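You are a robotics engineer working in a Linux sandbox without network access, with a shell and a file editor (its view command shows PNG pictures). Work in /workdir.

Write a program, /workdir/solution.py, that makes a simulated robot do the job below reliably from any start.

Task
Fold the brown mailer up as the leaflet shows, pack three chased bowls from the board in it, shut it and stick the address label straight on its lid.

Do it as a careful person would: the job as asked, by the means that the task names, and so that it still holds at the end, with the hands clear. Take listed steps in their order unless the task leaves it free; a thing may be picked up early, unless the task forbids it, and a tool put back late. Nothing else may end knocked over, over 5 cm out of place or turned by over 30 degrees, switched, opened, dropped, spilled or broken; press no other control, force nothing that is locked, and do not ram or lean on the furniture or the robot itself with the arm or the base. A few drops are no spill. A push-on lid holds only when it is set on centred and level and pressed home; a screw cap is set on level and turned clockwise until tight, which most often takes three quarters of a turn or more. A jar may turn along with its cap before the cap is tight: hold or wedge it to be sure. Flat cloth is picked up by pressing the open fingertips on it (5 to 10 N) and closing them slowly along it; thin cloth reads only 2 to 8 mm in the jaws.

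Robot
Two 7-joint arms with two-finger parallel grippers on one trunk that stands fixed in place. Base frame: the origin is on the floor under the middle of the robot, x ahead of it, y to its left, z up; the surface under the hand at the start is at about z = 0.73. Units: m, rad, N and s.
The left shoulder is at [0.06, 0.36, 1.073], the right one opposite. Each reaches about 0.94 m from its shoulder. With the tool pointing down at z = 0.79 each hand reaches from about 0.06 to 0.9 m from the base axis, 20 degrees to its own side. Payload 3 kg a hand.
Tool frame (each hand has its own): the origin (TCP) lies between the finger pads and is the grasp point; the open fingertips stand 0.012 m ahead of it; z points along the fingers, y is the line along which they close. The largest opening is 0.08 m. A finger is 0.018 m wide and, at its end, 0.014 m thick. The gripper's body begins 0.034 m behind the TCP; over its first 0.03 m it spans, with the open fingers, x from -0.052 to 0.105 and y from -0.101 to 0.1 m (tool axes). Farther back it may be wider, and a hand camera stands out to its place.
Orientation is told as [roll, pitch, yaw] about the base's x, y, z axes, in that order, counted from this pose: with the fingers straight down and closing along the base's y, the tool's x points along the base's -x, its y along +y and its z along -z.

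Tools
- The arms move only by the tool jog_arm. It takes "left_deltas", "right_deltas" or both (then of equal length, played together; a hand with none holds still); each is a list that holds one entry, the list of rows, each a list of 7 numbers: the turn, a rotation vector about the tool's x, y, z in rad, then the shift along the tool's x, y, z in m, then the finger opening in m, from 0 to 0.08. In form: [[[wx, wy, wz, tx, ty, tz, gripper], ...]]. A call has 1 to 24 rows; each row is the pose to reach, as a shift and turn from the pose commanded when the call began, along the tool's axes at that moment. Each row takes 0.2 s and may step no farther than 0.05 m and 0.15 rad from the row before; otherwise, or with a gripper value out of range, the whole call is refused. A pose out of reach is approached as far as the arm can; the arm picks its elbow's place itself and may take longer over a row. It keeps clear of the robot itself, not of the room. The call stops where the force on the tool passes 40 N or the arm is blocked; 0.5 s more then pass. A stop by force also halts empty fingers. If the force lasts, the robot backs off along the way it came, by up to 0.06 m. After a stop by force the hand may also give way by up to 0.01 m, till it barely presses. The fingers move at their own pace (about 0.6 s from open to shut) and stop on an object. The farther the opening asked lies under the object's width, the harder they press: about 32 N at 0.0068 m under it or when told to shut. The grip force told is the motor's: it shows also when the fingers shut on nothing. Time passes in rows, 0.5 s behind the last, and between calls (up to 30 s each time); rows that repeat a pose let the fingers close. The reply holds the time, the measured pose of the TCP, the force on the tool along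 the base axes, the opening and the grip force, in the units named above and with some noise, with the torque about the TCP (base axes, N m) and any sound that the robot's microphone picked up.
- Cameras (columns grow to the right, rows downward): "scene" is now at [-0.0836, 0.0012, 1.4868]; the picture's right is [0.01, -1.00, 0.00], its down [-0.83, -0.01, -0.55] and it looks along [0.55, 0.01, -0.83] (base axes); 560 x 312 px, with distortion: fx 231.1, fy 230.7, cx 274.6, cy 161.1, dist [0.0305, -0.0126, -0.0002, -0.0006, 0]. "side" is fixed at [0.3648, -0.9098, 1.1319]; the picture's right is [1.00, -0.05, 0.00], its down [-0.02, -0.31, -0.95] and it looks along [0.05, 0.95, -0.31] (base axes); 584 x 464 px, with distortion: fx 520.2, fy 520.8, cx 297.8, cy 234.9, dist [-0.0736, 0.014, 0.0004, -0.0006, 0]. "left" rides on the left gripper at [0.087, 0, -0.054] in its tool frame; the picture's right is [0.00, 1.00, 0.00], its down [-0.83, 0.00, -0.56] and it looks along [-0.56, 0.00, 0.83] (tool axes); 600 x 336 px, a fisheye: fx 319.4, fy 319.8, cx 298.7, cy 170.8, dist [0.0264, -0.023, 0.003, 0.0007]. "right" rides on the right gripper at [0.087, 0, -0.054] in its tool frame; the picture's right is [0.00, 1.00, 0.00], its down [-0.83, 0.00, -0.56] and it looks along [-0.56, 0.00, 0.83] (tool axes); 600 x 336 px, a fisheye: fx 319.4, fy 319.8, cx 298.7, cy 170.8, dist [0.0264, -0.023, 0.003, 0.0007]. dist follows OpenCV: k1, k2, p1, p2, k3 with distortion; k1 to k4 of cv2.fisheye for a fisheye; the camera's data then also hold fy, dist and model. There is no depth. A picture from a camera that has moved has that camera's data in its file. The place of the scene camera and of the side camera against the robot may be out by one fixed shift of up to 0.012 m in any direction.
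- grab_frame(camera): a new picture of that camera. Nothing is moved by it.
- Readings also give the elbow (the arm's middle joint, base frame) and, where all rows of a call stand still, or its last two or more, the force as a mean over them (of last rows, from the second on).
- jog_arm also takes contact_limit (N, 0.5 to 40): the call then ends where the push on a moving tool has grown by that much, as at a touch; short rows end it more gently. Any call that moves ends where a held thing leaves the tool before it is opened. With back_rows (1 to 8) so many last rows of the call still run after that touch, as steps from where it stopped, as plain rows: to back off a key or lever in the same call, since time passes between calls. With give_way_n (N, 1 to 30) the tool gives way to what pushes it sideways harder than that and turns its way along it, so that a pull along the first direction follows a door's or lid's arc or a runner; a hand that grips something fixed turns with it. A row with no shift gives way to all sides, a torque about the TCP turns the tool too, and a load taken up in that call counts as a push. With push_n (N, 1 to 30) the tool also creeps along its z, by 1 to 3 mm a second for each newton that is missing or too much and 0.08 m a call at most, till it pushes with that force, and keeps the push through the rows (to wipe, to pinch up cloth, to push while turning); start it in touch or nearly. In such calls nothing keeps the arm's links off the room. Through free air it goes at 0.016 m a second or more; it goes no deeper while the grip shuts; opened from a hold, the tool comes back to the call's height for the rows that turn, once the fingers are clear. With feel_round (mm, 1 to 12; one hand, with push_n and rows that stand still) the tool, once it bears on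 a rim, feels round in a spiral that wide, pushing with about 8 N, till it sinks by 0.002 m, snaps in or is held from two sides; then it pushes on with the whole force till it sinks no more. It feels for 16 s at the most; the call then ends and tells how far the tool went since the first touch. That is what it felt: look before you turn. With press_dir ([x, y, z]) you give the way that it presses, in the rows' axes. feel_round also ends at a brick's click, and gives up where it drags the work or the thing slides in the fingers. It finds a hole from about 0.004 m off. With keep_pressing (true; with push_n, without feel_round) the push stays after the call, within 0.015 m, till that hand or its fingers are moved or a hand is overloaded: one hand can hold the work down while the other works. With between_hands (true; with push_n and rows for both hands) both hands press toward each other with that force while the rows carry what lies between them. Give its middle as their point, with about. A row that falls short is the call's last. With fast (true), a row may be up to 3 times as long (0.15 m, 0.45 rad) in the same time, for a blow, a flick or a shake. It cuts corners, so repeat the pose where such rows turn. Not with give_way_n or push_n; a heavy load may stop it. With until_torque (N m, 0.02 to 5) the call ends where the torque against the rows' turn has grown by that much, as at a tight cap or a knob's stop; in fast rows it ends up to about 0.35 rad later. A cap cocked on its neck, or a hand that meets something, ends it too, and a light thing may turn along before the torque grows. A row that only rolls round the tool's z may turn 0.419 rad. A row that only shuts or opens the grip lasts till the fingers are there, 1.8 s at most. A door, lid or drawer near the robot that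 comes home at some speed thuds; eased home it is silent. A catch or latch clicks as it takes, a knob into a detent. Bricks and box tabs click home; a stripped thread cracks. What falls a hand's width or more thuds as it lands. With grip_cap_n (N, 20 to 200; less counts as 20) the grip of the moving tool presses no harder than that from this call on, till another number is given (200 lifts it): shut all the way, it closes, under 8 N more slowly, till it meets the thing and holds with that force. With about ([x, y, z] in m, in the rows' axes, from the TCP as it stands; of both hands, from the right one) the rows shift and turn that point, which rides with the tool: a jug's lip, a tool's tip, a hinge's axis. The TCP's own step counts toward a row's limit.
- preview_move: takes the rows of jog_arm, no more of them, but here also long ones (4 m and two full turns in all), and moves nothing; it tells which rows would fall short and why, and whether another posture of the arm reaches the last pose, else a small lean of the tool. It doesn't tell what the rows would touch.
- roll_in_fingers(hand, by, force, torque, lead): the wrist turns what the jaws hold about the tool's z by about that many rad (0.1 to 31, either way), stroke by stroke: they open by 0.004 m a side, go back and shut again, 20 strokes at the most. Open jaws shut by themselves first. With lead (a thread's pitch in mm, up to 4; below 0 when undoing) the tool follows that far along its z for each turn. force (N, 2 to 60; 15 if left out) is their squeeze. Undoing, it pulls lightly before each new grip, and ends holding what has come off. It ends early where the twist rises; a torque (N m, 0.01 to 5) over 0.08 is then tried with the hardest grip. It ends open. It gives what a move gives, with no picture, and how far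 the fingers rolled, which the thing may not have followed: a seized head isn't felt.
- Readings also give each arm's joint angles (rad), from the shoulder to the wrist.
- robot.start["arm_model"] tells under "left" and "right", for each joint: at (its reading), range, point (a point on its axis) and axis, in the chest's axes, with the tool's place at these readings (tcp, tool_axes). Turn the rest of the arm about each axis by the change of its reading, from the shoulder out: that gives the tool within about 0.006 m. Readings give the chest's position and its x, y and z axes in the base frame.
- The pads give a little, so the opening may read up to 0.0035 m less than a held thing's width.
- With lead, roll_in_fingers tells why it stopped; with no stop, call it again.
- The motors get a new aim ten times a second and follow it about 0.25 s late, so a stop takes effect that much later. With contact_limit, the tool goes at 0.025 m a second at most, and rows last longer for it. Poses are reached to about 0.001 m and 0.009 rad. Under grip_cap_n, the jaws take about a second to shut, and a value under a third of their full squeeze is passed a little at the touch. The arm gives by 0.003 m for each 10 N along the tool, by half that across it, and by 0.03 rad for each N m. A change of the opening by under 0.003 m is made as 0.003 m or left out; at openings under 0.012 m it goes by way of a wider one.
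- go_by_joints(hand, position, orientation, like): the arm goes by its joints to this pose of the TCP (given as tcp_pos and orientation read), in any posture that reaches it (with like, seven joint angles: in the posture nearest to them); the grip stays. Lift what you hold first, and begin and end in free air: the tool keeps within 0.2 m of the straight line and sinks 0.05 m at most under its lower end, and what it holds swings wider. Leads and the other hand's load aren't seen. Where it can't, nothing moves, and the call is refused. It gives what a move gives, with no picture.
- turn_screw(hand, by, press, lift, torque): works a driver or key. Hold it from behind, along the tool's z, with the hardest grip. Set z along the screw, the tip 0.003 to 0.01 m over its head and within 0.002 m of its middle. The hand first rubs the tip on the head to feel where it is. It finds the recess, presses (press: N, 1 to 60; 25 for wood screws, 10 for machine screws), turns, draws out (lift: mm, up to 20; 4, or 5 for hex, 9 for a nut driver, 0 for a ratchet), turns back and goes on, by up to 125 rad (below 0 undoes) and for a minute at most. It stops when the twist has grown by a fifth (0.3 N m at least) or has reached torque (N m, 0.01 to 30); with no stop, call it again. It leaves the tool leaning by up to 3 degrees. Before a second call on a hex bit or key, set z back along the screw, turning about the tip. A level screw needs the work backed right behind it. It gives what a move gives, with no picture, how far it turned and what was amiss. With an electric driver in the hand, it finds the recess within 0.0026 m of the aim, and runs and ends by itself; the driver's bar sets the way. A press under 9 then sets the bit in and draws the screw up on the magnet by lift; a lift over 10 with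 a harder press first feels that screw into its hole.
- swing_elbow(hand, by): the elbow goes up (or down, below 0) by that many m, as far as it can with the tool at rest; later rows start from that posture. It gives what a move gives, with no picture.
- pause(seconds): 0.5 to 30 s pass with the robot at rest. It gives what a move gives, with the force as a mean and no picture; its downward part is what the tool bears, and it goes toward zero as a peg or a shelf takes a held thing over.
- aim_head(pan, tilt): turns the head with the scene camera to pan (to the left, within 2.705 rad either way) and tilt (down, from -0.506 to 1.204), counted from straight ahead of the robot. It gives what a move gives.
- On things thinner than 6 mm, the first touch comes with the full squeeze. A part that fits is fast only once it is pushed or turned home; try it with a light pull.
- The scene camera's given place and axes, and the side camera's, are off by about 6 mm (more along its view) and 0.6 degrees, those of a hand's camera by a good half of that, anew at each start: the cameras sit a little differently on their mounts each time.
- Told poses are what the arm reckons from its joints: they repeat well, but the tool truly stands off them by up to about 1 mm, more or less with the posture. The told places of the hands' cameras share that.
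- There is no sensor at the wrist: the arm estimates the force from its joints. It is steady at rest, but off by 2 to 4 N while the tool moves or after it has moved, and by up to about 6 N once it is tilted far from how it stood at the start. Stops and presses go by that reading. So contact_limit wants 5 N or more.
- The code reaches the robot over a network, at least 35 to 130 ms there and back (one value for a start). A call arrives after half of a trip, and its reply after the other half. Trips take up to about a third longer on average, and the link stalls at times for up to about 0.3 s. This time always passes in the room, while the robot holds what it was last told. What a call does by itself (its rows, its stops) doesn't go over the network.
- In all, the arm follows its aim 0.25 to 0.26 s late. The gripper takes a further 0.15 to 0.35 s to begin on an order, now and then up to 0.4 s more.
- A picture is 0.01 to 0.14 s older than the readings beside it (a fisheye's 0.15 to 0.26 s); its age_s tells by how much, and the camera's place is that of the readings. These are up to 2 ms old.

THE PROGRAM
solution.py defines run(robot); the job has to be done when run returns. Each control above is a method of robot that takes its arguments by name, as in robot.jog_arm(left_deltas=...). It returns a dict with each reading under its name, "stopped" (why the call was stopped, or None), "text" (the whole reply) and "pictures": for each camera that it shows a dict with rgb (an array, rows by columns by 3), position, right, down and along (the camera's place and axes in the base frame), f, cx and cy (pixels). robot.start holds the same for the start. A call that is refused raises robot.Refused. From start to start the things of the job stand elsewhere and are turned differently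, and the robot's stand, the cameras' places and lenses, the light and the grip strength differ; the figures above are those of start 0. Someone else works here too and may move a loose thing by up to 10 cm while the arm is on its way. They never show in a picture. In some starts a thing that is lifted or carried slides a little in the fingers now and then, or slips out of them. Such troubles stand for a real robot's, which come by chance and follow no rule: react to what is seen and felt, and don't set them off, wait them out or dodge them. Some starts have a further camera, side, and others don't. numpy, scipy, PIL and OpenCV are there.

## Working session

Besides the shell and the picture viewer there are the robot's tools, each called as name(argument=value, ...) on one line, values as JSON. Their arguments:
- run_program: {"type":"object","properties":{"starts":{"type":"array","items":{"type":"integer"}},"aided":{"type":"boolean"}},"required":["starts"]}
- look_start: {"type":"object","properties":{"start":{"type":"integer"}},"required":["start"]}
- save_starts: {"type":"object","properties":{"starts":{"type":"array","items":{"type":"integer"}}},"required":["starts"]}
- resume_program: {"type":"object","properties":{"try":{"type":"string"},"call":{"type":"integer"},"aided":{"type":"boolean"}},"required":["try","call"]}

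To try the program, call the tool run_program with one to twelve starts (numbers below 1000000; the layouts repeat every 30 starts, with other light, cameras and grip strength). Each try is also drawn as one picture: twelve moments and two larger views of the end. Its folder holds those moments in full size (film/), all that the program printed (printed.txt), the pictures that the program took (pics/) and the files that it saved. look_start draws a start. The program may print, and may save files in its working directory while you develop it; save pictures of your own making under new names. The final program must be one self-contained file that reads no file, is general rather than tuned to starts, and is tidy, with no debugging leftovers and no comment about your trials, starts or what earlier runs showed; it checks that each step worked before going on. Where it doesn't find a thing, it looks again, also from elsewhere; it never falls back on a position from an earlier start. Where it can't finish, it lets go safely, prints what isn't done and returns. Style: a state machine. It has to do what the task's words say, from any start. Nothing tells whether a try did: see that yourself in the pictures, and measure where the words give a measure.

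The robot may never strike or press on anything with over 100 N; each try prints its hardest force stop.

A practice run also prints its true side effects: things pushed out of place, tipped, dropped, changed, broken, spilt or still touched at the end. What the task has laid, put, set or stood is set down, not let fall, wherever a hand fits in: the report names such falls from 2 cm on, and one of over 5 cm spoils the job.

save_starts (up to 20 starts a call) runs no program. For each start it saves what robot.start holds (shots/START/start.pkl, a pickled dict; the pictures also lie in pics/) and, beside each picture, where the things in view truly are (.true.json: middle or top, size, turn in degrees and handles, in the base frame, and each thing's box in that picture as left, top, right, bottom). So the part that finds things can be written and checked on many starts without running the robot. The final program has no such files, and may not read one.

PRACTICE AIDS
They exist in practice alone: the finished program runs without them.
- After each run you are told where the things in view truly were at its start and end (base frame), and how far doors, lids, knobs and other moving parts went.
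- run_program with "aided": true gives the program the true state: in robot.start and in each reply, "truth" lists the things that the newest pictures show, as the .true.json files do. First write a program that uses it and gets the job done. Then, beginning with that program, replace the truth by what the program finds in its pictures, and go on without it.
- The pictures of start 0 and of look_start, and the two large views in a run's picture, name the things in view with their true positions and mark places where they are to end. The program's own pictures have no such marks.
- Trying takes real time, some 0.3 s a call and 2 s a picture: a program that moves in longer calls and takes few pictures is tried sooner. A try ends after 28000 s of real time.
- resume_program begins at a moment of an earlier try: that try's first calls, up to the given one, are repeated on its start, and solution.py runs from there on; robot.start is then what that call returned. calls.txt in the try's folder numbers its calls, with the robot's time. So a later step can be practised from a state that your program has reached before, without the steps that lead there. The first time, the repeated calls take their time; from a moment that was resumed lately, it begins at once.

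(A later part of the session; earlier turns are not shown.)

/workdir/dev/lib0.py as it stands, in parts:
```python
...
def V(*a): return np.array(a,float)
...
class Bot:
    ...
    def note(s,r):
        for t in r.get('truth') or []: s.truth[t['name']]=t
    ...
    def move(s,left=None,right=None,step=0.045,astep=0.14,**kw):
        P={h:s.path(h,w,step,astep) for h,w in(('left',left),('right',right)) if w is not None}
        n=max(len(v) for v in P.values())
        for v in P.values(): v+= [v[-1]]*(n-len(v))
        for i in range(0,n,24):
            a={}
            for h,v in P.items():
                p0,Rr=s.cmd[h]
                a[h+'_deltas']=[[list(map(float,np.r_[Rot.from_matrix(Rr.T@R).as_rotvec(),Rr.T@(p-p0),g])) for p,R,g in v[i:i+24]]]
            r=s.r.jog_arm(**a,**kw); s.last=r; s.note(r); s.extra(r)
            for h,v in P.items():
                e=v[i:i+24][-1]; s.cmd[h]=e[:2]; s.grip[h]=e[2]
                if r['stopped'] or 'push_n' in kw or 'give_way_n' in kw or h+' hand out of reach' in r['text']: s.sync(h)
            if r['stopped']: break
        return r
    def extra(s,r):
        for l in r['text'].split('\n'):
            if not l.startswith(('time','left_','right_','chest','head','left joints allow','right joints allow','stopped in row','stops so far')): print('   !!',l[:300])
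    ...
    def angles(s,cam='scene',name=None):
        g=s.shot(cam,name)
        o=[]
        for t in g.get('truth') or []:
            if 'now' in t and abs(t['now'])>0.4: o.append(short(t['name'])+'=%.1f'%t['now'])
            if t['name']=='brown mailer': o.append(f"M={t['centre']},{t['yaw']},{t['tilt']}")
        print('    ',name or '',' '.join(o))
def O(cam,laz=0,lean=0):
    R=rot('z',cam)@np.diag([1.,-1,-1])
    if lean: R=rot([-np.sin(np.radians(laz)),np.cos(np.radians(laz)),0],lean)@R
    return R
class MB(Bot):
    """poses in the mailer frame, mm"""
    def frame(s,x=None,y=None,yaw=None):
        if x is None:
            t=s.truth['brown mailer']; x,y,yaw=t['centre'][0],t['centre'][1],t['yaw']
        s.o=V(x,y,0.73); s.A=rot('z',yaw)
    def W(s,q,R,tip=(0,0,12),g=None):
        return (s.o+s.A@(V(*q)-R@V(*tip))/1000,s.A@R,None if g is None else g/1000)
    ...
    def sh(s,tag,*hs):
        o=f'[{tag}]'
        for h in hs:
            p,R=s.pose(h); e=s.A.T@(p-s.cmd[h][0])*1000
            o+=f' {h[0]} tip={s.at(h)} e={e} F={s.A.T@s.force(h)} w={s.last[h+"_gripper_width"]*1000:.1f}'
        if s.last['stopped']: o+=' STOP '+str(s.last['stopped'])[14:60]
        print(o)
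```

run_program(starts=[19], aided=true)

```text
start 19: the program ran to its end; ended at 118 s after 81 calls; force stops 0; side effects: none; picture: runs/017_start19/film.png
truly, at the start (base frame, m): brown mailer middle [0.546, 0.001, 0.731], turned -90.0 degrees; chased bowl middle [0.619, 0.35, 0.751], turned -71.0 degrees; brown mailer inside top [0.55, 0.001, 0.733], turned -90.0 degrees; chased bowl middle [0.529, 0.318, 0.751], turned -71.0 degrees; chased bowl middle [0.709, 0.381, 0.751], turned -71.0 degrees; address label middle [0.528, -0.323, 0.805], turned -92.0 degrees; brown mailer right front ear middle [0.462, -0.125, 0.731], turned to -0.0 degrees (shut 90.0, open 0.0); brown mailer front wall middle [0.461, 0.001, 0.731], turned to 0.0 degrees (shut 90.0, open 0.0); brown mailer right outer wall middle [0.546, -0.129, 0.731], turned to -0.0 degrees (shut 90.0, open 0.0); brown mailer right wall top middle [0.546, -0.159, 0.731], turned to 0.0 degrees (shut 90.0, open 0.0); brown mailer right inner wall middle [0.546, -0.188, 0.731], turned to 0.0 degrees (shut 90.0, open 0.0); brown mailer right back ear middle [0.631, -0.125, 0.731], turned to 0.0 degrees (shut 90.0, open 0.0); brown mailer back wall middle [0.632, 0.001, 0.731], turned to -0.0 degrees (shut 90.0, open 0.0); brown mailer left front ear middle [0.462, 0.127, 0.731], turned to -0.0 degrees (shut 90.0, open 0.0); brown mailer left outer wall middle [0.546, 0.131, 0.731], turned to -0.0 degrees (shut 90.0, open 0.0); board middle [0.619, 0.35, 0.735], turned -71.0 degrees
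truly, at the end (base frame, m): brown mailer middle [0.504, 0.002, 0.731], turned -91.0 degrees; chased bowl middle [0.619, 0.35, 0.751], turned -71.0 degrees; brown mailer inside top [0.508, 0.002, 0.733], turned -91.0 degrees; chased bowl middle [0.529, 0.318, 0.751], turned -71.0 degrees; chased bowl middle [0.709, 0.381, 0.751], turned -71.0 degrees; address label middle [0.528, -0.323, 0.805], turned -92.0 degrees; brown mailer right outer wall middle [0.502, -0.128, 0.732], turned to 0.5 degrees (shut 90.0, open 0.0); board middle [0.619, 0.35, 0.735], turned -71.0 degrees; brown mailer right front ear middle [0.418, -0.122, 0.734], turned to 0.0 degrees (shut 90.0, open 0.0); brown mailer right wall top middle [0.502, -0.157, 0.732], turned to -0.0 degrees (shut 90.0, open 0.0); brown mailer front wall middle [0.419, 0.004, 0.735], turned to 6.6 degrees (shut 90.0, open 0.0); brown mailer left inner wall middle [0.507, 0.192, 0.732], turned to -0.0 degrees (shut 90.0, open 0.0); brown mailer right back ear middle [0.586, -0.125, 0.732], turned to 0.1 degrees (shut 90.0, open 0.0); brown mailer back wall middle [0.59, 0.001, 0.732], turned to 0.0 degrees (shut 90.0, open 0.0); brown mailer right inner wall middle [0.501, -0.187, 0.732], turned to -0.0 degrees (shut 90.0, open 0.0); brown mailer left wall top middle [0.507, 0.162, 0.732], turned to -0.0 degrees (shut 90.0, open 0.0)
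truly, parts that move: brown mailer right front ear turns from 90 (shut) to 0 (open) degrees: -0 at the start, -0 to -0 on the way, 0 at the end; brown mailer front wall turns from 90 (shut) to 0 (open) degrees: 0 at the start, -8.8 to 83.3 on the way, 6.6 at the end; brown mailer right outer wall turns from 90 (shut) to 0 (open) degrees: -0 at the start, -0 to 0.5 on the way, 0.5 at the end; brown mailer right wall top turns from 90 (shut) to 0 (open) degrees: 0 at the start, 0 to 0 on the way, -0 at the end; brown mailer right inner wall turns from 90 (shut) to 0 (open) degrees: 0 at the start, 0 to 0 on the way, -0 at the end; brown mailer right back ear turns from 90 (shut) to 0 (open) degrees: 0 at the start, 0 to 0.1 on the way, 0.1 at the end; brown mailer back wall turns from 90 (shut) to 0 (open) degrees: -0 at the start, -0 to 1.7 on the way, 0 at the end; brown mailer left front ear turns from 90 (shut) to 0 (open) degrees: -0 at the start, -0 to 1.4 on the way, 1.4 at the end
p=[ -47.8 -108.1    8. ] e=[ 0.1  0.6 -0.1] F=[-1.2  0.   2.8] w=0.0
      M=[0.505, 0.002, 0.731],-91.0,0 FW=5.7 ROW=0.5
      M=[0.505, 0.002, 0.731],-91.0,0 FW=20.6 ROW=0.5
[rev] l tip=[ -47.6 -108.7    2. ] e=[0.3 0.9 1.2] F=[-1.2 -0.5  7.5] w=0.0
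      M=[0.505, 0.002, 0.731],-91.0,0 ROW=0.5
      M=[0.505, 0.002, 0.731],-91.0,0 FW=14.7 ROW=0.5
[rev] l tip=[ -47.7 -108.7   -0.8] e=[0.3 0.6 5.7] F=[ 0.4 -2.  19. ] w=0.0
      M=[0.505, 0.002, 0.733],-91.0,2 FW=-8.8 BW=1.7 LFE=1.4 ROW=0.5
      M=[0.505, 0.002, 0.731],-91.0,0 FW=6.6 LFE=1.4 ROW=0.5
YY out left hand would fall short: row 17, 18, 19, 20, 21, 22, 23, 24 (row 17: the arm would meet the other arm; short by 0.007 m and 0.0 rad; no clear posture reaches the last pose from here)
XX front left hand would fall short: row 17, 18, 19, 20, 21, 22, 23, 24 (row 17: the arm would meet the other arm; short by 0.007 m and 0.0 rad; no clear posture reaches the last pose from here)
rY lX left hand would fall short: row 17, 18, 19, 20, 21, 22, 23, 24 (row 17: the arm would meet the other arm; short by 0.007 m and 0.0 rad; no clear posture reaches the last pose from here)
rY lX dy60 left hand would fall short: row 15, 16, 17, 18, 19, 20, 21, 22, 23, 24 (row 15: the arm would meet the other arm; short by 0.007 m and 0.0 rad; no clear posture reaches the last pose from here)
YY lean30 left hand would fall short: row 23 (row 23: the arm would meet the other arm; short by 0.006 m and 0.0 rad; another posture of the arm reaches the last pose)
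YY lean15 left hand would fall short: row 21, 23, 24 (row 21: the arm would meet the other arm; short by 0.008 m and 0.0 rad; no clear posture reaches the last pose from here; it does with the tool turned by [-0.192, -0.175, 0.052] rad about the base axes)
rY30 lX left hand would fall short: row 21, 22, 23, 24 (row 21: the arm would meet the other arm; short by 0.015 m and 0.0 rad; no clear posture reaches the last pose from here)
rY30 lX dy60 left hand would fall short: row 16, 17, 18, 19, 20, 21, 22, 23, 24 (row 16: the arm would meet the other arm; short by 0.007 m and 0.0 rad; no clear posture reaches the last pose from here; it does with the tool turned by [-0.367, 0.367, 0.0] rad about the base axes)
rY30 lX15 dy60 left hand would fall short: row 18, 19, 20, 21, 22, 23, 24 (row 18: the arm would meet the other arm; short by 0.007 m and 0.0 rad; no clear posture reaches the last pose from here; it does with the tool turned by [-0.524, 0.0, 0.0] rad about the base axes)
```

```bash
cd /workdir; head -32 runs/017_start19/printed.txt | cut -c1-150
```

```text
      M=[0.498, 0.002, 0.732],-90.0,0
[hold] r tip=[ 5.2 14.5  7. ] e=[ 0.3 -0.5  6. ] F=[ 4.4 -4.1 18.4] w=0.0
      M=[0.498, 0.002, 0.731],-90.0,0
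      M=[0.504, 0.002, 0.731],-90.0,0 FW=83.1 ROW=0.5 LOW=0.5
      M=[0.504, 0.002, 0.731],-90.0,0 FW=42.2 ROW=0.5 LOW=0.5
      M=[0.504, 0.002, 0.731],-90.0,0 FW=83.0 ROW=0.5 LOW=0.5
      M=[0.504, 0.002, 0.731],-90.0,0 FW=44.8 ROW=0.5 LOW=0.5
      M=[0.504, 0.002, 0.731],-90.0,0 FW=83.0 ROW=0.5 LOW=0.5
      M=[0.504, 0.002, 0.731],-90.0,0 FW=46.1 ROW=0.5 LOW=0.5
      M=[0.504, 0.002, 0.731],-90.0,0 FW=83.3 ROW=0.5 LOW=0.5
      M=[0.504, 0.002, 0.731],-90.0,0 FW=48.0 ROW=0.5 LOW=0.5
      M=[0.504, 0.002, 0.731],-90.0,0 FW=83.1 ROW=0.5 LOW=0.5
      M=[0.504, 0.002, 0.731],-90.0,0 FW=48.0 ROW=0.5 LOW=0.5
[rev] l tip=[ -48.1 -102.9   22.2] e=[-0.2  0.5  0.6] F=[-0.2  1.   2.3] w=0.0
      M=[0.505, 0.002, 0.731],-91.0,0 FW=20.9 ROW=0.5
      M=[0.505, 0.002, 0.731],-91.0,0 FW=44.8 ROW=0.5
[rev] l tip=[ -47.3 -106.5   15.5] e=[0.6 0.2 0.4] F=[-0.6 -0.2  2.2] w=0.0
      M=[0.505, 0.002, 0.731],-91.0,0 FW=14.1 ROW=0.5
      M=[0.505, 0.002, 0.731],-91.0,0 FW=28.7 ROW=0.5
[rev] l tip=[ -47.8 -108.1    8. ] e=[ 0.1  0.6 -0.1] F=[-1.2  0.   2.8] w=0.0
      M=[0.505, 0.002, 0.731],-91.0,0 FW=5.7 ROW=0.5
      M=[0.505, 0.002, 0.731],-91.0,0 FW=20.6 ROW=0.5
[rev] l tip=[ -47.6 -108.7    2. ] e=[0.3 0.9 1.2] F=[-1.2 -0.5  7.5] w=0.0
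      M=[0.505, 0.002, 0.731],-91.0,0 ROW=0.5
      M=[0.505, 0.002, 0.731],-91.0,0 FW=14.7 ROW=0.5
[rev] l tip=[ -47.7 -108.7   -0.8] e=[0.3 0.6 5.7] F=[ 0.4 -2.  19. ] w=0.0
      M=[0.505, 0.002, 0.733],-91.0,2 FW=-8.8 BW=1.7 LFE=1.4 ROW=0.5
      M=[0.505, 0.002, 0.731],-91.0,0 FW=6.6 LFE=1.4 ROW=0.5
YY out left hand would fall short: row 17, 18, 19, 20, 21, 22, 23, 24 (row 17: the arm would meet the other arm; short by 0.007 m and 0.0 rad; no clea
XX front left hand would fall short: row 17, 18, 19, 20, 21, 22, 23, 24 (row 17: the arm would meet the other arm; short by 0.007 m and 0.0 rad; no cl
rY lX left hand would fall short: row 17, 18, 19, 20, 21, 22, 23, 24 (row 17: the arm would meet the other arm; short by 0.007 m and 0.0 rad; no clear
rY lX dy60 left hand would fall short: row 15, 16, 17, 18, 19, 20, 21, 22, 23, 24 (row 15: the arm would meet the other arm; short by 0.007 m and 0.0 
```

```bash
cd /workdir/dev; cat > e12.py <<'E'
def run(robot):
    b=MB(robot); b.frame(); W=b.W
    Rr=O(0,0,20)
    R=O(180,-90,3); X=-45; tip=(0,-40,12)
    if (R@V(*tip))[1]>0: tip=(0,40,12)
    b.move(left=[W((X,-117,150),R,tip,80)],right=[W((30,-20,150),Rr,g=0)])
    b.move(right=[W((30,40,10),Rr)]); b.move(right=[W((30,40,1),Rr)],step=0.003)
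    b.move(right=[W((30,65,1),Rr)],step=0.006); b.move(right=[W((30,65,30),Rr)]);b.angles('right'); b.frame()
    # front wall
    b.move(right=[W((30,-20,12),Rr)]); b.move(right=[W((30,-20,-2),Rr)],step=0.003); b.sh('hold','right');b.angles('right'); b.frame()
    for pre in (4,7):
        b.move(left=[W((X,-117,30),R,tip),W((X,-117,6),R,tip)]); b.move(left=[W((X,-117,-0.3),R,tip)],step=0.003); b.sh('down','left')
        b.move(left=[W((X,-111.5+pre,-0.3),R,tip)],step=0.003); b.sh('pre','left','right'); b.angles('left')
        for h in (4,10,20,30):
            b.move(left=[W((X,-111.5+pre+h*h/95,h),R,tip)],step=0.003); b.sh(f'h{h}','left'); b.angles('left')
        b.move(left=[W((X,-125,30),R,tip)]); b.angles('left'); b.frame()
        if b.truth['brown mailer front wall']['now']>5: break
    R=O(180,90,3); tip=(0,-40,12)
    if (R@V(*tip))[1]<0: tip=(0,40,12)
    b.move(left=[W((X,-100,120),R),W((X,280,120),R,tip)],right=[W((30,-20,20),Rr),W((30,20,20),Rr)])
    b.move(right=[W((30,20,-2),Rr)],step=0.003); b.sh('hold','right');b.angles('right'); b.frame()
    for pre in (3,6):
        b.move(left=[W((X,280,30),R,tip),W((X,280,6),R,tip)]); b.move(left=[W((X,280,-0.3),R,tip)],step=0.003); b.sh('down','left')
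        b.move(left=[W((X,274-pre,-0.3),R,tip)],step=0.003); b.sh('pre','left','right'); b.angles('left')
        for h in (4,10,20,40,70,100,130,160):
            b.move(left=[W((X,274-pre-h*h/300-(h/100)**4*4,h),R,tip)],step=0.003 if h<25 else 0.01); b.sh(f'h{h}','left'); b.angles('scene')
            if h==20 and b.truth['brown mailer tuck flap']['centre'][2]<0.735: break
        b.move(left=[W((X,290,h),R,tip)]); b.angles('scene')
        if h>20: break
E
./mk lib0.py e12.py
```

```text
(no output)
```

run_program(starts=[19], aided=true)

```text
start 19: the program crashed; ended at 40 s after 43 calls; force stops 0; side effects: parcel is still touched; picture: runs/018_start19/film.png
truly, at the start (base frame, m): brown mailer middle [0.546, 0.001, 0.731], turned -90.0 degrees; chased bowl middle [0.619, 0.35, 0.751], turned -71.0 degrees; brown mailer inside top [0.55, 0.001, 0.733], turned -90.0 degrees; chased bowl middle [0.529, 0.318, 0.751], turned -71.0 degrees; chased bowl middle [0.709, 0.381, 0.751], turned -71.0 degrees; address label middle [0.528, -0.323, 0.805], turned -92.0 degrees; brown mailer right front ear middle [0.462, -0.125, 0.731], turned to -0.0 degrees (shut 90.0, open 0.0); brown mailer front wall middle [0.461, 0.001, 0.731], turned to 0.0 degrees (shut 90.0, open 0.0); brown mailer right outer wall middle [0.546, -0.129, 0.731], turned to -0.0 degrees (shut 90.0, open 0.0); brown mailer right wall top middle [0.546, -0.159, 0.731], turned to 0.0 degrees (shut 90.0, open 0.0); brown mailer right inner wall middle [0.546, -0.188, 0.731], turned to 0.0 degrees (shut 90.0, open 0.0); brown mailer right back ear middle [0.631, -0.125, 0.731], turned to 0.0 degrees (shut 90.0, open 0.0); brown mailer back wall middle [0.632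, 0.001, 0.731], turned to -0.0 degrees (shut 90.0, open 0.0); brown mailer left front ear middle [0.462, 0.127, 0.731], turned to -0.0 degrees (shut 90.0, open 0.0); brown mailer left outer wall middle [0.546, 0.131, 0.731], turned to -0.0 degrees (shut 90.0, open 0.0); board middle [0.619, 0.35, 0.735], turned -71.0 degrees
truly, at the end (base frame, m): brown mailer middle [0.573, -0.001, 0.731], turned -92.0 degrees; chased bowl middle [0.619, 0.35, 0.751], turned -71.0 degrees; brown mailer inside top [0.577, -0.001, 0.733], turned -92.0 degrees; chased bowl middle [0.529, 0.318, 0.751], turned -71.0 degrees; chased bowl middle [0.709, 0.381, 0.751], turned -71.0 degrees; address label middle [0.528, -0.323, 0.805], turned -92.0 degrees; brown mailer back wall middle [0.659, -0.004, 0.731], turned to -0.0 degrees (shut 90.0, open 0.0); brown mailer right outer wall middle [0.568, -0.131, 0.732], turned to 0.0 degrees (shut 90.0, open 0.0); brown mailer front wall middle [0.488, 0.002, 0.732], turned to 0.0 degrees (shut 90.0, open 0.0); brown mailer right back ear middle [0.653, -0.13, 0.732], turned to 0.0 degrees (shut 90.0, open 0.0); brown mailer right wall top middle [0.567, -0.161, 0.732], turned to -0.0 degrees (shut 90.0, open 0.0); brown mailer tuck flap middle [0.823, -0.01, 0.732], turned to 0.0 degrees (shut 90.0, open 0.0); brown mailer lid middle [0.743, -0.007, 0.731], turned to 0.0 degrees (shut 90.0, open 0.0); brown mailer right front ear middle [0.484, -0.124, 0.732], turned to 0.0 degrees (shut 90.0, open 0.0); brown mailer left lid wing middle [0.748, 0.104, 0.732], turned to 0.0 degrees (shut 90.0, open 0.0); brown mailer right inner wall middle [0.566, -0.19, 0.732], turned to -0.0 degrees (shut 90.0, open 0.0)
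truly, parts that move: brown mailer right front ear turns from 90 (shut) to 0 (open) degrees: -0 at the start, -0 to -0 on the way, 0 at the end; brown mailer front wall turns from 90 (shut) to 0 (open) degrees: 0 at the start, 0 to 8.6 on the way, 0 at the end; brown mailer right outer wall turns from 90 (shut) to 0 (open) degrees: -0 at the start, -0 to -0 on the way, 0 at the end; brown mailer right wall top turns from 90 (shut) to 0 (open) degrees: 0 at the start, 0 to 0 on the way, -0 at the end; brown mailer right inner wall turns from 90 (shut) to 0 (open) degrees: 0 at the start, 0 to 0 on the way, -0 at the end; brown mailer right back ear turns from 90 (shut) to 0 (open) degrees: 0 at the start, 0 to 0 on the way, 0 at the end; brown mailer back wall turns from 90 (shut) to 0 (open) degrees: -0 at the start, -0 to -0 on the way, -0 at the end; brown mailer left front ear turns from 90 (shut) to 0 (open) degrees: -0 at the start, -0 to -0 on the way, 0 at the end
] w=80.0
      M=[0.569, 0.001, 0.731],-90.0,0 FW=0.6
[h20] l tip=[-46.2 -63.   22.6] e=[-1.2  0.4  0.5] F=[-0.7 -1.8 -1.1] w=80.0
      M=[0.569, 0.001, 0.731],-90.0,0 FW=0.6
[h30] l tip=[-46.4 -58.5  32.4] e=[-1.3 -0.4  0.3] F=[ 0.2 -2.5 -1. ] w=80.0
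      M=[0.569, 0.001, 0.731],-90.0,0 FW=0.6
      M=[0.569, 0.001, 0.731],-90.0,0 FW=0.6
[down] l tip=[-45.8 -76.6   2.8] e=[-0.8  0.5  1. ] F=[ 0.2 -0.8  0. ] w=80.0
[pre] l tip=[-46.7 -68.2   2. ] e=[-1.6 -3.5  0.2] F=[ -3.1 -11.3   2.5] w=80.0 r tip=[ 31.2 -19.2   5.8] e=[0.9 2.2 7.8] F=[ 3.5  1.2 18. ] w=0.0
      M=[0.571, 0.0, 0.731],-91.0,0
[h4] l tip=[-47.1 -66.6   5.1] e=[-2.  -2.2 -1. ] F=[-1.2 -7.1 -1.9] w=80.0
      M=[0.573, -0.001, 0.731],-92.0,0 FW=3.2
[h10] l tip=[-47.4 -65.9  10.7] e=[-2.3 -2.4 -1.4] F=[-1.  -5.1 -3.9] w=80.0
      M=[0.573, -0.001, 0.731],-92.0,0 FW=8.6
[h20] l tip=[-45.8 -59.7  23.1] e=[-0.8  0.7  1. ] F=[-0.8 -1.2 -1.6] w=80.0
      M=[0.573, -0.001, 0.731],-92.0,0
[h30] l tip=[-45.9 -54.7  32.5] e=[-0.9  0.4  0.4] F=[-0.8 -1.2 -1.1] w=80.0
      M=[0.573, -0.001, 0.731],-92.0,0
      M=[0.573, -0.001, 0.731],-92.0,0
   !! left hand out of reach, approached as far as the arm can: row 10 (row 10: the arm is stretched; short by 0.025 m and 0.0 rad)
[hold] r tip=[30.2 20.   5.5] e=[0.1 0.  7.5] F=[ 3.5 -5.5 19.2] w=0.0
      M=[0.573, -0.001, 0.731],-92.0,0
   !! left hand out of reach, approached as far as the arm can: row 1 (row 1: the arm is stretched; short by 0.028 m and 0.0 rad)
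   !! left hand out of reach, approached as far as the arm can: row 5 (row 5: the arm is stretched; short by 0.004 m and 0.0 rad)
Traceback (most recent call last):
  File "solution.py", line 120, in run
    b.move(left=[W((X,280,30),R,tip),W((X,280,6),R,tip)]); b.move(left=[W((X,280,-0.3),R,tip)],step=0.003); b.sh('down','left')
                                                           ~~~~~~^^^^^^^^^^^^^^^^^^^^^^^^^^^^^^^^^^^^^^^^^
  File "solution.py", line 50, in move
    r=s.r.jog_arm(**a,**kw); s.last=r; s.note(r); s.extra(r)
Refused: row 1 steps farther than a row can; nothing moved
```

```bash
cd /workdir; cat runs/018_start19/printed.txt | cut -c1-170
```

```text
      M=[0.567, 0.001, 0.731],-89.0,0
[hold] r tip=[ 30.  -20.4   5.4] e=[-0.1 -0.5  7.4] F=[ 4.4 -6.2 22. ] w=0.0
      M=[0.567, 0.001, 0.731],-89.0,0
[down] l tip=[-45.9 -77.5   2.5] e=[-0.9 -0.4  0.7] F=[ 0.1 -0.6  0.5] w=80.0
[pre] l tip=[-46.2 -69.7   2.1] e=[-1.1 -2.   0.3] F=[-0.5 -6.2  1.6] w=80.0 r tip=[ 30.4 -18.9   5.5] e=[0.4 1.  7.5] F=[ 3.9 -3.7 20.6] w=0.0
      M=[0.568, 0.001, 0.731],-90.0,0
[h4] l tip=[-46.7 -68.7   5.7] e=[-1.6 -1.3 -0.4] F=[-1.9 -5.  -1.8] w=80.0
      M=[0.569, 0.001, 0.731],-90.0,0 FW=3.5
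[h10] l tip=[-46.1 -66.6  12.9] e=[-1.1 -0.1  0.8] F=[-0.7 -0.9 -0.3] w=80.0
      M=[0.569, 0.001, 0.731],-90.0,0 FW=0.6
[h20] l tip=[-46.2 -63.   22.6] e=[-1.2  0.4  0.5] F=[-0.7 -1.8 -1.1] w=80.0
      M=[0.569, 0.001, 0.731],-90.0,0 FW=0.6
[h30] l tip=[-46.4 -58.5  32.4] e=[-1.3 -0.4  0.3] F=[ 0.2 -2.5 -1. ] w=80.0
      M=[0.569, 0.001, 0.731],-90.0,0 FW=0.6
      M=[0.569, 0.001, 0.731],-90.0,0 FW=0.6
[down] l tip=[-45.8 -76.6   2.8] e=[-0.8  0.5  1. ] F=[ 0.2 -0.8  0. ] w=80.0
[pre] l tip=[-46.7 -68.2   2. ] e=[-1.6 -3.5  0.2] F=[ -3.1 -11.3   2.5] w=80.0 r tip=[ 31.2 -19.2   5.8] e=[0.9 2.2 7.8] F=[ 3.5  1.2 18. ] w=0.0
      M=[0.571, 0.0, 0.731],-91.0,0
[h4] l tip=[-47.1 -66.6   5.1] e=[-2.  -2.2 -1. ] F=[-1.2 -7.1 -1.9] w=80.0
      M=[0.573, -0.001, 0.731],-92.0,0 FW=3.2
[h10] l tip=[-47.4 -65.9  10.7] e=[-2.3 -2.4 -1.4] F=[-1.  -5.1 -3.9] w=80.0
      M=[0.573, -0.001, 0.731],-92.0,0 FW=8.6
[h20] l tip=[-45.8 -59.7  23.1] e=[-0.8  0.7  1. ] F=[-0.8 -1.2 -1.6] w=80.0
      M=[0.573, -0.001, 0.731],-92.0,0
[h30] l tip=[-45.9 -54.7  32.5] e=[-0.9  0.4  0.4] F=[-0.8 -1.2 -1.1] w=80.0
      M=[0.573, -0.001, 0.731],-92.0,0
      M=[0.573, -0.001, 0.731],-92.0,0
   !! left hand out of reach, approached as far as the arm can: row 10 (row 10: the arm is stretched; short by 0.025 m and 0.0 rad)
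[hold] r tip=[30.2 20.   5.5] e=[0.1 0.  7.5] F=[ 3.5 -5.5 19.2] w=0.0
      M=[0.573, -0.001, 0.731],-92.0,0
   !! left hand out of reach, approached as far as the arm can: row 1 (row 1: the arm is stretched; short by 0.028 m and 0.0 rad)
   !! left hand out of reach, approached as far as the arm can: row 5 (row 5: the arm is stretched; short by 0.004 m and 0.0 rad)
Traceback (most recent call last):
  File "solution.py", line 120, in run
    b.move(left=[W((X,280,30),R,tip),W((X,280,6),R,tip)]); b.move(left=[W((X,280,-0.3),R,tip)],step=0.003); b.sh('down','left')
                                                           ~~~~~~^^^^^^^^^^^^^^^^^^^^^^^^^^^^^^^^^^^^^^^^^
  File "solution.py", line 50, in move
    r=s.r.jog_arm(**a,**kw); s.last=r; s.note(r); s.extra(r)
Refused: row 1 steps farther than a row can; nothing moved
```

```bash
cd /workdir/dev; python3 - <<'E'
s=open('lib0.py').read()
s=s.replace("s.last=r; s.note(r); s.extra(r)\n            for h,v in P.items():","s.last=r; s.note(r); s.extra(r)\n            for h,v in P.items():",1)
s=s.replace("            if r['stopped']: break","            if r['stopped'] or 'out of reach' in r['text']: break")
open('lib0.py','w').write(s)
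E
cat > e13.py <<'E'
def run(robot):
    b=MB(robot); b.frame(); W=b.W
    Rr=O(70,70,25)
    R=O(-90,-90,0.5); X=-22; tip=(-9,0,12)
    b.move(left=[W((X,-117,150),R,tip,0)],right=[W((0,0,150),Rr,g=0)])
    b.move(right=[W((-10,0,12),Rr)]); b.move(right=[W((-10,0,-1.5),Rr)],step=0.003); b.sh('hold','right');b.angles('right'); b.frame()
    for pre in (7,10):
        b.move(left=[W((X,-117,30),R,tip),W((X,-117,6),R,tip)]); b.move(left=[W((X,-117,0),R,tip)],step=0.003); b.sh('down','left')
        b.move(left=[W((X,-111.5+pre,0),R,tip)],step=0.003); b.sh('pre','left','right'); b.angles('left')
        for h in (5,10,20,30):
            b.move(left=[W((X,-111.5+pre+h*h/95,h),R,tip)],step=0.003); b.sh(f'h{h}','left'); b.angles('left')
        b.move(left=[W((X,-125,30),R,tip)]); b.angles('left'); b.frame()
        if b.truth['brown mailer front wall']['now']>5: break
    # left chain
    R=O(180,180,0.5)
    b.move(left=[W((X,-125,100),R,tip),W((-220,0,100),R,tip)],right=[W((-10,0,30),Rr),W((-40,0,30),O(0,0,20))])
    Rr=O(0,0,20)
    b.move(right=[W((-40,0,12),Rr)]); b.move(right=[W((-40,0,-2),Rr)],step=0.003); b.sh('hold','right');b.angles('right'); b.frame()
    for pre in (4,7):
        b.move(left=[W((-220,0,30),R,tip),W((-220,0,6),R,tip)]); b.move(left=[W((-220,0,0),R,tip)],step=0.003); b.sh('down','left')
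        b.move(left=[W((-214.5+pre,0,0),R,tip)],step=0.003); b.sh('pre','left','right'); b.angles('left')
        for h in (5,10,20,30,45,60):
            b.move(left=[W((-214.5+pre+h*h/130,0,h),R,tip)],step=0.003); b.sh(f'h{h}','left'); b.angles('left')
        b.move(left=[W((-220,0,60),R,tip)]); b.angles('left'); b.frame()
        if b.truth['brown mailer left inner wall']['now']>3: break
    # rotation by open gripper
    b.move(left=[W((-250,0,200),R,tip)],right=[W((-40,0,40),Rr),W((0,10,40),O(-90),g=80)])
    for z,ang in ((-2,20),(-4,-20)):
        b.move(right=[W((0,10,8),O(-90))]); b.move(right=[W((0,10,z),O(-90))],step=0.003); b.sh('press','right')
        b.move(right=[W((0,10,z),O(-90+ang))],astep=0.05); b.sh('turn','right'); print(b.last['right_wrist_torque']); b.angles('right')
        b.move(right=[W((0,10,30),O(-90+ang))]); b.angles('right'); b.frame()
    b.move(right=[W((0,10,100),O(-90))])
E
./mk lib0.py e13.py
```

```text
(no output)
```

run_program(starts=[19], aided=true)

```text
start 19: the program ran to its end; ended at 79 s after 86 calls; force stops 1, the hardest at 51 N; side effects: none; picture: runs/019_start19/film.png
truly, at the start (base frame, m): brown mailer middle [0.546, 0.001, 0.731], turned -90.0 degrees; chased bowl middle [0.619, 0.35, 0.751], turned -71.0 degrees; brown mailer inside top [0.55, 0.001, 0.733], turned -90.0 degrees; chased bowl middle [0.529, 0.318, 0.751], turned -71.0 degrees; chased bowl middle [0.709, 0.381, 0.751], turned -71.0 degrees; address label middle [0.528, -0.323, 0.805], turned -92.0 degrees; brown mailer right front ear middle [0.462, -0.125, 0.731], turned to -0.0 degrees (shut 90.0, open 0.0); brown mailer front wall middle [0.461, 0.001, 0.731], turned to 0.0 degrees (shut 90.0,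 open 0.0); brown mailer right outer wall middle [0.546, -0.129, 0.731], turned to -0.0 degrees (shut 90.0, open 0.0); brown mailer right wall top middle [0.546, -0.159, 0.731], turned to 0.0 degrees (shut 90.0, open 0.0); brown mailer right inner wall middle [0.546, -0.188, 0.731], turned to 0.0 degrees (shut 90.0, open 0.0); brown mailer right back ear middle [0.631, -0.125, 0.731], turned to 0.0 degrees (shut 90.0, open 0.0); brown mailer back wall middle [0.632, 0.001, 0.731], turned to -0.0 degrees (shut 90.0, open 0.0); brown mailer left front ear middle [0.462, 0.127, 0.731], turned to -0.0 degrees (shut 90.0, open 0.0); brown mailer left outer wall middle [0.546, 0.131, 0.731], turned to -0.0 degrees (shut 90.0, open 0.0); board middle [0.619, 0.35, 0.735], turned -71.0 degrees
truly, at the end (base frame, m): brown mailer middle [0.553, 0.006, 0.731], turned -91.0 degrees; chased bowl middle [0.619, 0.35, 0.751], turned -71.0 degrees; brown mailer inside top [0.557, 0.006, 0.733], turned -91.0 degrees; chased bowl middle [0.529, 0.318, 0.751], turned -71.0 degrees; chased bowl middle [0.709, 0.381, 0.751], turned -71.0 degrees; address label middle [0.528, -0.323, 0.805], turned -92.0 degrees; brown mailer back wall middle [0.639, 0.004, 0.732], turned to 0.0 degrees (shut 90.0, open 0.0); brown mailer front wall middle [0.468, 0.007, 0.732], turned to 0.2 degrees (shut 90.0, open 0.0); brown mailer right outer wall middle [0.55, -0.124, 0.732], turned to 0.0 degrees (shut 90.0, open 0.0); brown mailer right back ear middle [0.635, -0.122, 0.732], turned to 0.0 degrees (shut 90.0, open 0.0); brown mailer left outer wall middle [0.555, 0.136, 0.732], turned to 0.2 degrees (shut 90.0, open 0.0); brown mailer left back ear middle [0.639, 0.13, 0.732], turned to 0.0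 degrees (shut 90.0, open 0.0); brown mailer lid middle [0.722, 0.002, 0.732], turned to -0.0 degrees (shut 90.0, open 0.0); brown mailer right wall top middle [0.55, -0.154, 0.732], turned to -0.0 degrees (shut 90.0, open 0.0); brown mailer right front ear middle [0.466, -0.119, 0.732], turned to 0.0 degrees (shut 90.0, open 0.0); brown mailer left wall top middle [0.556, 0.165, 0.733], turned to 13.9 degrees (shut 90.0, open 0.0)
truly, parts that move: brown mailer right front ear turns from 90 (shut) to 0 (open) degrees: -0 at the start, -0 to -0 on the way, 0 at the end; brown mailer front wall turns from 90 (shut) to 0 (open) degrees: 0 at the start, 0 to 7.9 on the way, 0.2 at the end; brown mailer right outer wall turns from 90 (shut) to 0 (open) degrees: -0 at the start, -0 to -0 on the way, 0 at the end; brown mailer right wall top turns from 90 (shut) to 0 (open) degrees: 0 at the start, 0 to 0 on the way, -0 at the end; brown mailer right inner wall turns from 90 (shut) to 0 (open) degrees: 0 at the start, 0 to 0 on the way, 0 at the end; brown mailer right back ear turns from 90 (shut) to 0 (open) degrees: 0 at the start, 0 to 0 on the way, 0 at the end; brown mailer back wall turns from 90 (shut) to 0 (open) degrees: -0 at the start, -0 to -0 on the way, 0 at the end; brown mailer left front ear turns from 90 (shut) to 0 (open) degrees: -0 at the start, -0 to -0 on the way, 0 at the end
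7 -0.2  0.3] F=[-7.8 -1.5 -0.3] w=0.0
      M=[0.551, 0.002, 0.731],-91.0,0 LOW=2.3
[h10] l tip=[-218.6    0.1   10.5] e=[ 0.1 -0.   0.6] F=[-0.8 -0.9  0.5] w=0.0
      M=[0.551, 0.002, 0.731],-91.0,0 LIW=1.3 LWT=1.3
[h20] l tip=[-217.3   -0.2   19.9] e=[-0.9 -0.3 -0. ] F=[-0.1 -0.7  0.5] w=0.0
      M=[0.551, 0.002, 0.731],-91.0,0 LIW=1.3 LWT=1.3
[h30] l tip=[-213.1   -0.2   30.4] e=[-0.5 -0.3  0.5] F=[-0.5 -0.8 -0.5] w=0.0
      M=[0.551, 0.002, 0.731],-91.0,0 LIW=1.3 LWT=1.3
[h45] l tip=[-204.5   -0.5   45.1] e=[-0.6 -0.6  0.2] F=[-1.1 -0.2 -0.3] w=0.0
      M=[0.551, 0.002, 0.731],-91.0,0 LIW=1.3 LWT=1.3
[h60] l tip=[-192.5   -0.8   60.6] e=[-0.7 -0.9  0.7] F=[-1.3 -0.1 -1.1] w=0.0
      M=[0.551, 0.002, 0.731],-91.0,0 LIW=1.3 LWT=1.3
      M=[0.551, 0.002, 0.731],-91.0,0 LIW=1.3 LWT=1.3
[down] l tip=[-230.     0.1    0.3] e=[-1.   0.1  0.4] F=[-0.7 -0.2  2.3] w=0.0
[pre] l tip=[-221.9    0.4    0.1] e=[-5.3  0.3  0.2] F=[-13.    0.2   1.4] w=0.0 r tip=[-27.7   0.2   5.8] e=[11.2  1.1  7.7] F=[ 5.1 -4.7 22.2] w=0.0
      M=[0.551, 0.002, 0.731],-91.0,0 LIW=1.3 LWT=1.2
[h5] l tip=[-221.6    0.6    4.6] e=[-5.2  0.5 -0.3] F=[-11.6  -0.6   0. ] w=0.0
      M=[0.551, 0.002, 0.731],-91.0,0 LIW=1.4 LWT=1.9 LOW=2.3
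[h10] l tip=[-220.9    0.6    9.7] e=[-5.1  0.5 -0.2] F=[-12.2  -1.1   0.7] w=0.0
      M=[0.551, 0.002, 0.731],-91.0,0 LIW=4.2 LWT=4.4 LOW=2.2
[h20] l tip=[-217.5    0.8   20.3] e=[-4.   0.7  0.4] F=[-9.4 -1.1  0.3] w=0.0
      M=[0.551, 0.002, 0.731],-91.0,0 LIW=12.0 LWT=12.1
[h30] l tip=[-212.8    0.7   30.8] e=[-3.3  0.7  0.9] F=[-7.2 -0.7  1.1] w=0.0
      M=[0.551, 0.002, 0.731],-91.0,0 LIW=14.7 LWT=18.3 LOW=2.0
[h45] l tip=[-202.8    0.7   45.7] e=[-1.9  0.7  0.8] F=[-4.7 -0.8  1. ] w=0.0
      M=[0.551, 0.002, 0.731],-91.0,0 LIW=14.5 LWT=30.7 LOW=5.2
[h60] l tip=[-190.4    0.6   60.2] e=[-1.6  0.6  0.3] F=[-3.2  0.1 -0.5] w=0.0
      M=[0.551, 0.002, 0.731],-91.0,0 LIW=14.3 LWT=38.5 LOW=12.2
      M=[0.551, 0.002, 0.731],-91.0,0 LWT=13.9
[press] r tip=[ 5.6 23.8  2.8] e=[ 5.6 14.   4.8] F=[ 3.6 -2.5 16.4] w=80.0
[turn] r tip=[ 5.9 24.7  2.9] e=[ 5.9 14.8  4.9] F=[ 3.4 -4.3 15.4] w=79.9
[-0.38, -0.18, -0.34]
      M=[0.56, 0.007, 0.731],-88.0,0
      M=[0.56, 0.007, 0.732],-88.0,0
[press] r tip=[ 2.9 21.   2.6] e=[ 2.9 11.1  6.6] F=[ 5.9 -5.8 20. ] w=80.0
[turn] r tip=[ 1.3 23.9  2.7] e=[ 1.3 14.1  6.7] F=[ 0.8  3.2 16.7] w=79.8
[-0.12, 0.18, 0.34]
      M=[0.554, 0.006, 0.731],-91.0,0 LWT=13.9
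      M=[0.553, 0.006, 0.731],-91.0,0 LWT=13.9
```

```bash
cd /workdir; cat runs/019_start19/printed.txt | cut -c1-170
```

```text
   !! left hand out of reach, approached as far as the arm can: row 9 (row 9: the arm would meet the other arm; short by 0.021 m and 0.0 rad)
[hold] r tip=[-7.  -0.   6.3] e=[ 2.9 -0.1  7.8] F=[ 6.7 -3.  21.1] w=0.0
      M=[0.546, 0.001, 0.731],-90.0,0
[down] l tip=[ -25.7 -127.8    0.1] e=[-3.5 -1.7  0.2] F=[-1.  -1.9  0.9] w=0.0
[pre] l tip=[ -25.4 -119.1    0.1] e=[-3.2 -5.5  0.2] F=[ -3.4 -13.2   4.9] w=0.0 r tip=[-7.5  1.   6.2] e=[2.4 0.9 7.7] F=[ 5.9 -0.8 20.5] w=0.0
      M=[0.547, 0.001, 0.731],-90.0,0
[h5] l tip=[ -25.8 -117.8    2.7] e=[-3.6 -4.5 -2.2] F=[-1.1 -8.6 -2.5] w=0.0
      M=[0.548, 0.002, 0.731],-90.0,0 FW=3.0
[h10] l tip=[ -25.8 -114.5    8.6] e=[-3.6 -1.9 -1.3] F=[-1.6 -2.  -0.8] w=0.0
      M=[0.548, 0.002, 0.731],-90.0,0 FW=0.9
[h20] l tip=[ -26.  -111.5   19.2] e=[-3.8 -2.1 -0.7] F=[-1.7 -2.2 -1.8] w=0.0
      M=[0.548, 0.002, 0.731],-90.0,0 FW=0.9
[h30] l tip=[ -25.8 -105.6   29.6] e=[-3.6 -1.5 -0.3] F=[-0.9 -1.6 -1.3] w=0.0
      M=[0.548, 0.002, 0.731],-90.0,0 FW=0.9
      M=[0.548, 0.002, 0.731],-90.0,0 FW=0.9
[down] l tip=[ -26.3 -128.5    0.1] e=[-4.1 -2.4  0.2] F=[-0.4 -0.9  2.1] w=0.0
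[pre] l tip=[ -25.1 -118.9   -0.1] e=[-2.9 -8.2 -0. ] F=[ -1.9 -18.3   7.1] w=0.0 r tip=[-6.7  0.8  6.6] e=[2.3 2.7 8.1] F=[ 3.4  3.4 17.2] w=0.0
      M=[0.55, 0.002, 0.731],-90.0,0 FW=0.7
[h5] l tip=[ -25.8 -116.3    2.3] e=[-3.6 -5.9 -2.6] F=[  0.5 -11.5  -2.3] w=0.0
      M=[0.552, 0.001, 0.731],-91.0,0 FW=3.2
[h10] l tip=[ -25.9 -116.     6.5] e=[-3.7 -6.3 -3.4] F=[  0.4 -10.4  -3.3] w=0.1
      M=[0.552, 0.001, 0.731],-91.0,0 FW=7.9
[h20] l tip=[ -26.  -108.2   19.6] e=[-3.8 -1.8 -0.3] F=[-0.6 -0.9 -1.7] w=0.0
      M=[0.552, 0.002, 0.731],-91.0,0
[h30] l tip=[ -25.8 -103.1   29.2] e=[-3.6 -2.  -0.7] F=[-0.8 -0.7 -0.5] w=0.0
      M=[0.552, 0.002, 0.731],-91.0,0
      M=[0.552, 0.001, 0.731],-91.0,0
   !! left hand out of reach, approached as far as the arm can: row 7 (row 7: the arm would meet the other arm; short by 0.003 m and 0.07 rad)
[hold] r tip=[-28.3  -1.2   5.8] e=[11.5  0.7  7.7] F=[ 5.2 -5.  20.3] w=0.0
      M=[0.551, 0.001, 0.731],-91.0,0
[down] l tip=[-229.2    0.4    0.2] e=[-0.2  0.3  0.3] F=[-0.8 -1.2  2.4] w=0.0
[pre] l tip=[-223.1   -0.1    0.2] e=[-3.6 -0.2  0.3] F=[-8.4 -0.5  0.9] w=0.0 r tip=[-28.6   0.    5.8] e=[11.3  0.9  7.7] F=[ 5.7 -5.4 22.7] w=0.0
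      M=[0.551, 0.002, 0.731],-91.0,0
[h5] l tip=[-223.    -0.1    5.2] e=[-3.7 -0.2  0.3] F=[-7.8 -1.5 -0.3] w=0.0
      M=[0.551, 0.002, 0.731],-91.0,0 LOW=2.3
[h10] l tip=[-218.6    0.1   10.5] e=[ 0.1 -0.   0.6] F=[-0.8 -0.9  0.5] w=0.0
      M=[0.551, 0.002, 0.731],-91.0,0 LIW=1.3 LWT=1.3
[h20] l tip=[-217.3   -0.2   19.9] e=[-0.9 -0.3 -0. ] F=[-0.1 -0.7  0.5] w=0.0
      M=[0.551, 0.002, 0.731],-91.0,0 LIW=1.3 LWT=1.3
[h30] l tip=[-213.1   -0.2   30.4] e=[-0.5 -0.3  0.5] F=[-0.5 -0.8 -0.5] w=0.0
      M=[0.551, 0.002, 0.731],-91.0,0 LIW=1.3 LWT=1.3
[h45] l tip=[-204.5   -0.5   45.1] e=[-0.6 -0.6  0.2] F=[-1.1 -0.2 -0.3] w=0.0
      M=[0.551, 0.002, 0.731],-91.0,0 LIW=1.3 LWT=1.3
[h60] l tip=[-192.5   -0.8   60.6] e=[-0.7 -0.9  0.7] F=[-1.3 -0.1 -1.1] w=0.0
      M=[0.551, 0.002, 0.731],-91.0,0 LIW=1.3 LWT=1.3
      M=[0.551, 0.002, 0.731],-91.0,0 LIW=1.3 LWT=1.3
[down] l tip=[-230.     0.1    0.3] e=[-1.   0.1  0.4] F=[-0.7 -0.2  2.3] w=0.0
[pre] l tip=[-221.9    0.4    0.1] e=[-5.3  0.3  0.2] F=[-13.    0.2   1.4] w=0.0 r tip=[-27.7   0.2   5.8] e=[11.2  1.1  7.7] F=[ 5.1 -4.7 22.2] w=0.0
      M=[0.551, 0.002, 0.731],-91.0,0 LIW=1.3 LWT=1.2
[h5] l tip=[-221.6    0.6    4.6] e=[-5.2  0.5 -0.3] F=[-11.6  -0.6   0. ] w=0.0
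      M=[0.551, 0.002, 0.731],-91.0,0 LIW=1.4 LWT=1.9 LOW=2.3
[h10] l tip=[-220.9    0.6    9.7] e=[-5.1  0.5 -0.2] F=[-12.2  -1.1   0.7] w=0.0
      M=[0.551, 0.002, 0.731],-91.0,0 LIW=4.2 LWT=4.4 LOW=2.2
[h20] l tip=[-217.5    0.8   20.3] e=[-4.   0.7  0.4] F=[-9.4 -1.1  0.3] w=0.0
      M=[0.551, 0.002, 0.731],-91.0,0 LIW=12.0 LWT=12.1
[h30] l tip=[-212.8    0.7   30.8] e=[-3.3  0.7  0.9] F=[-7.2 -0.7  1.1] w=0.0
      M=[0.551, 0.002, 0.731],-91.0,0 LIW=14.7 LWT=18.3 LOW=2.0
[h45] l tip=[-202.8    0.7   45.7] e=[-1.9  0.7  0.8] F=[-4.7 -0.8  1. ] w=0.0
      M=[0.551, 0.002, 0.731],-91.0,0 LIW=14.5 LWT=30.7 LOW=5.2
[h60] l tip=[-190.4    0.6   60.2] e=[-1.6  0.6  0.3] F=[-3.2  0.1 -0.5] w=0.0
      M=[0.551, 0.002, 0.731],-91.0,0 LIW=14.3 LWT=38.5 LOW=12.2
      M=[0.551, 0.002, 0.731],-91.0,0 LWT=13.9
[press] r tip=[ 5.6 23.8  2.8] e=[ 5.6 14.   4.8] F=[ 3.6 -2.5 16.4] w=80.0
[turn] r tip=[ 5.9 24.7  2.9] e=[ 5.9 14.8  4.9] F=[ 3.4 -4.3 15.4] w=79.9
[-0.38, -0.18, -0.34]
      M=[0.56, 0.007, 0.731],-88.0,0
      M=[0.56, 0.007, 0.732],-88.0,0
[press] r tip=[ 2.9 21.   2.6] e=[ 2.9 11.1  6.6] F=[ 5.9 -5.8 20. ] w=80.0
[turn] r tip=[ 1.3 23.9  2.7] e=[ 1.3 14.1  6.7] F=[ 0.8  3.2 16.7] w=79.8
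[-0.12, 0.18, 0.34]
      M=[0.554, 0.006, 0.731],-91.0,0 LWT=13.9
      M=[0.553, 0.006, 0.731],-91.0,0 LWT=13.9
```

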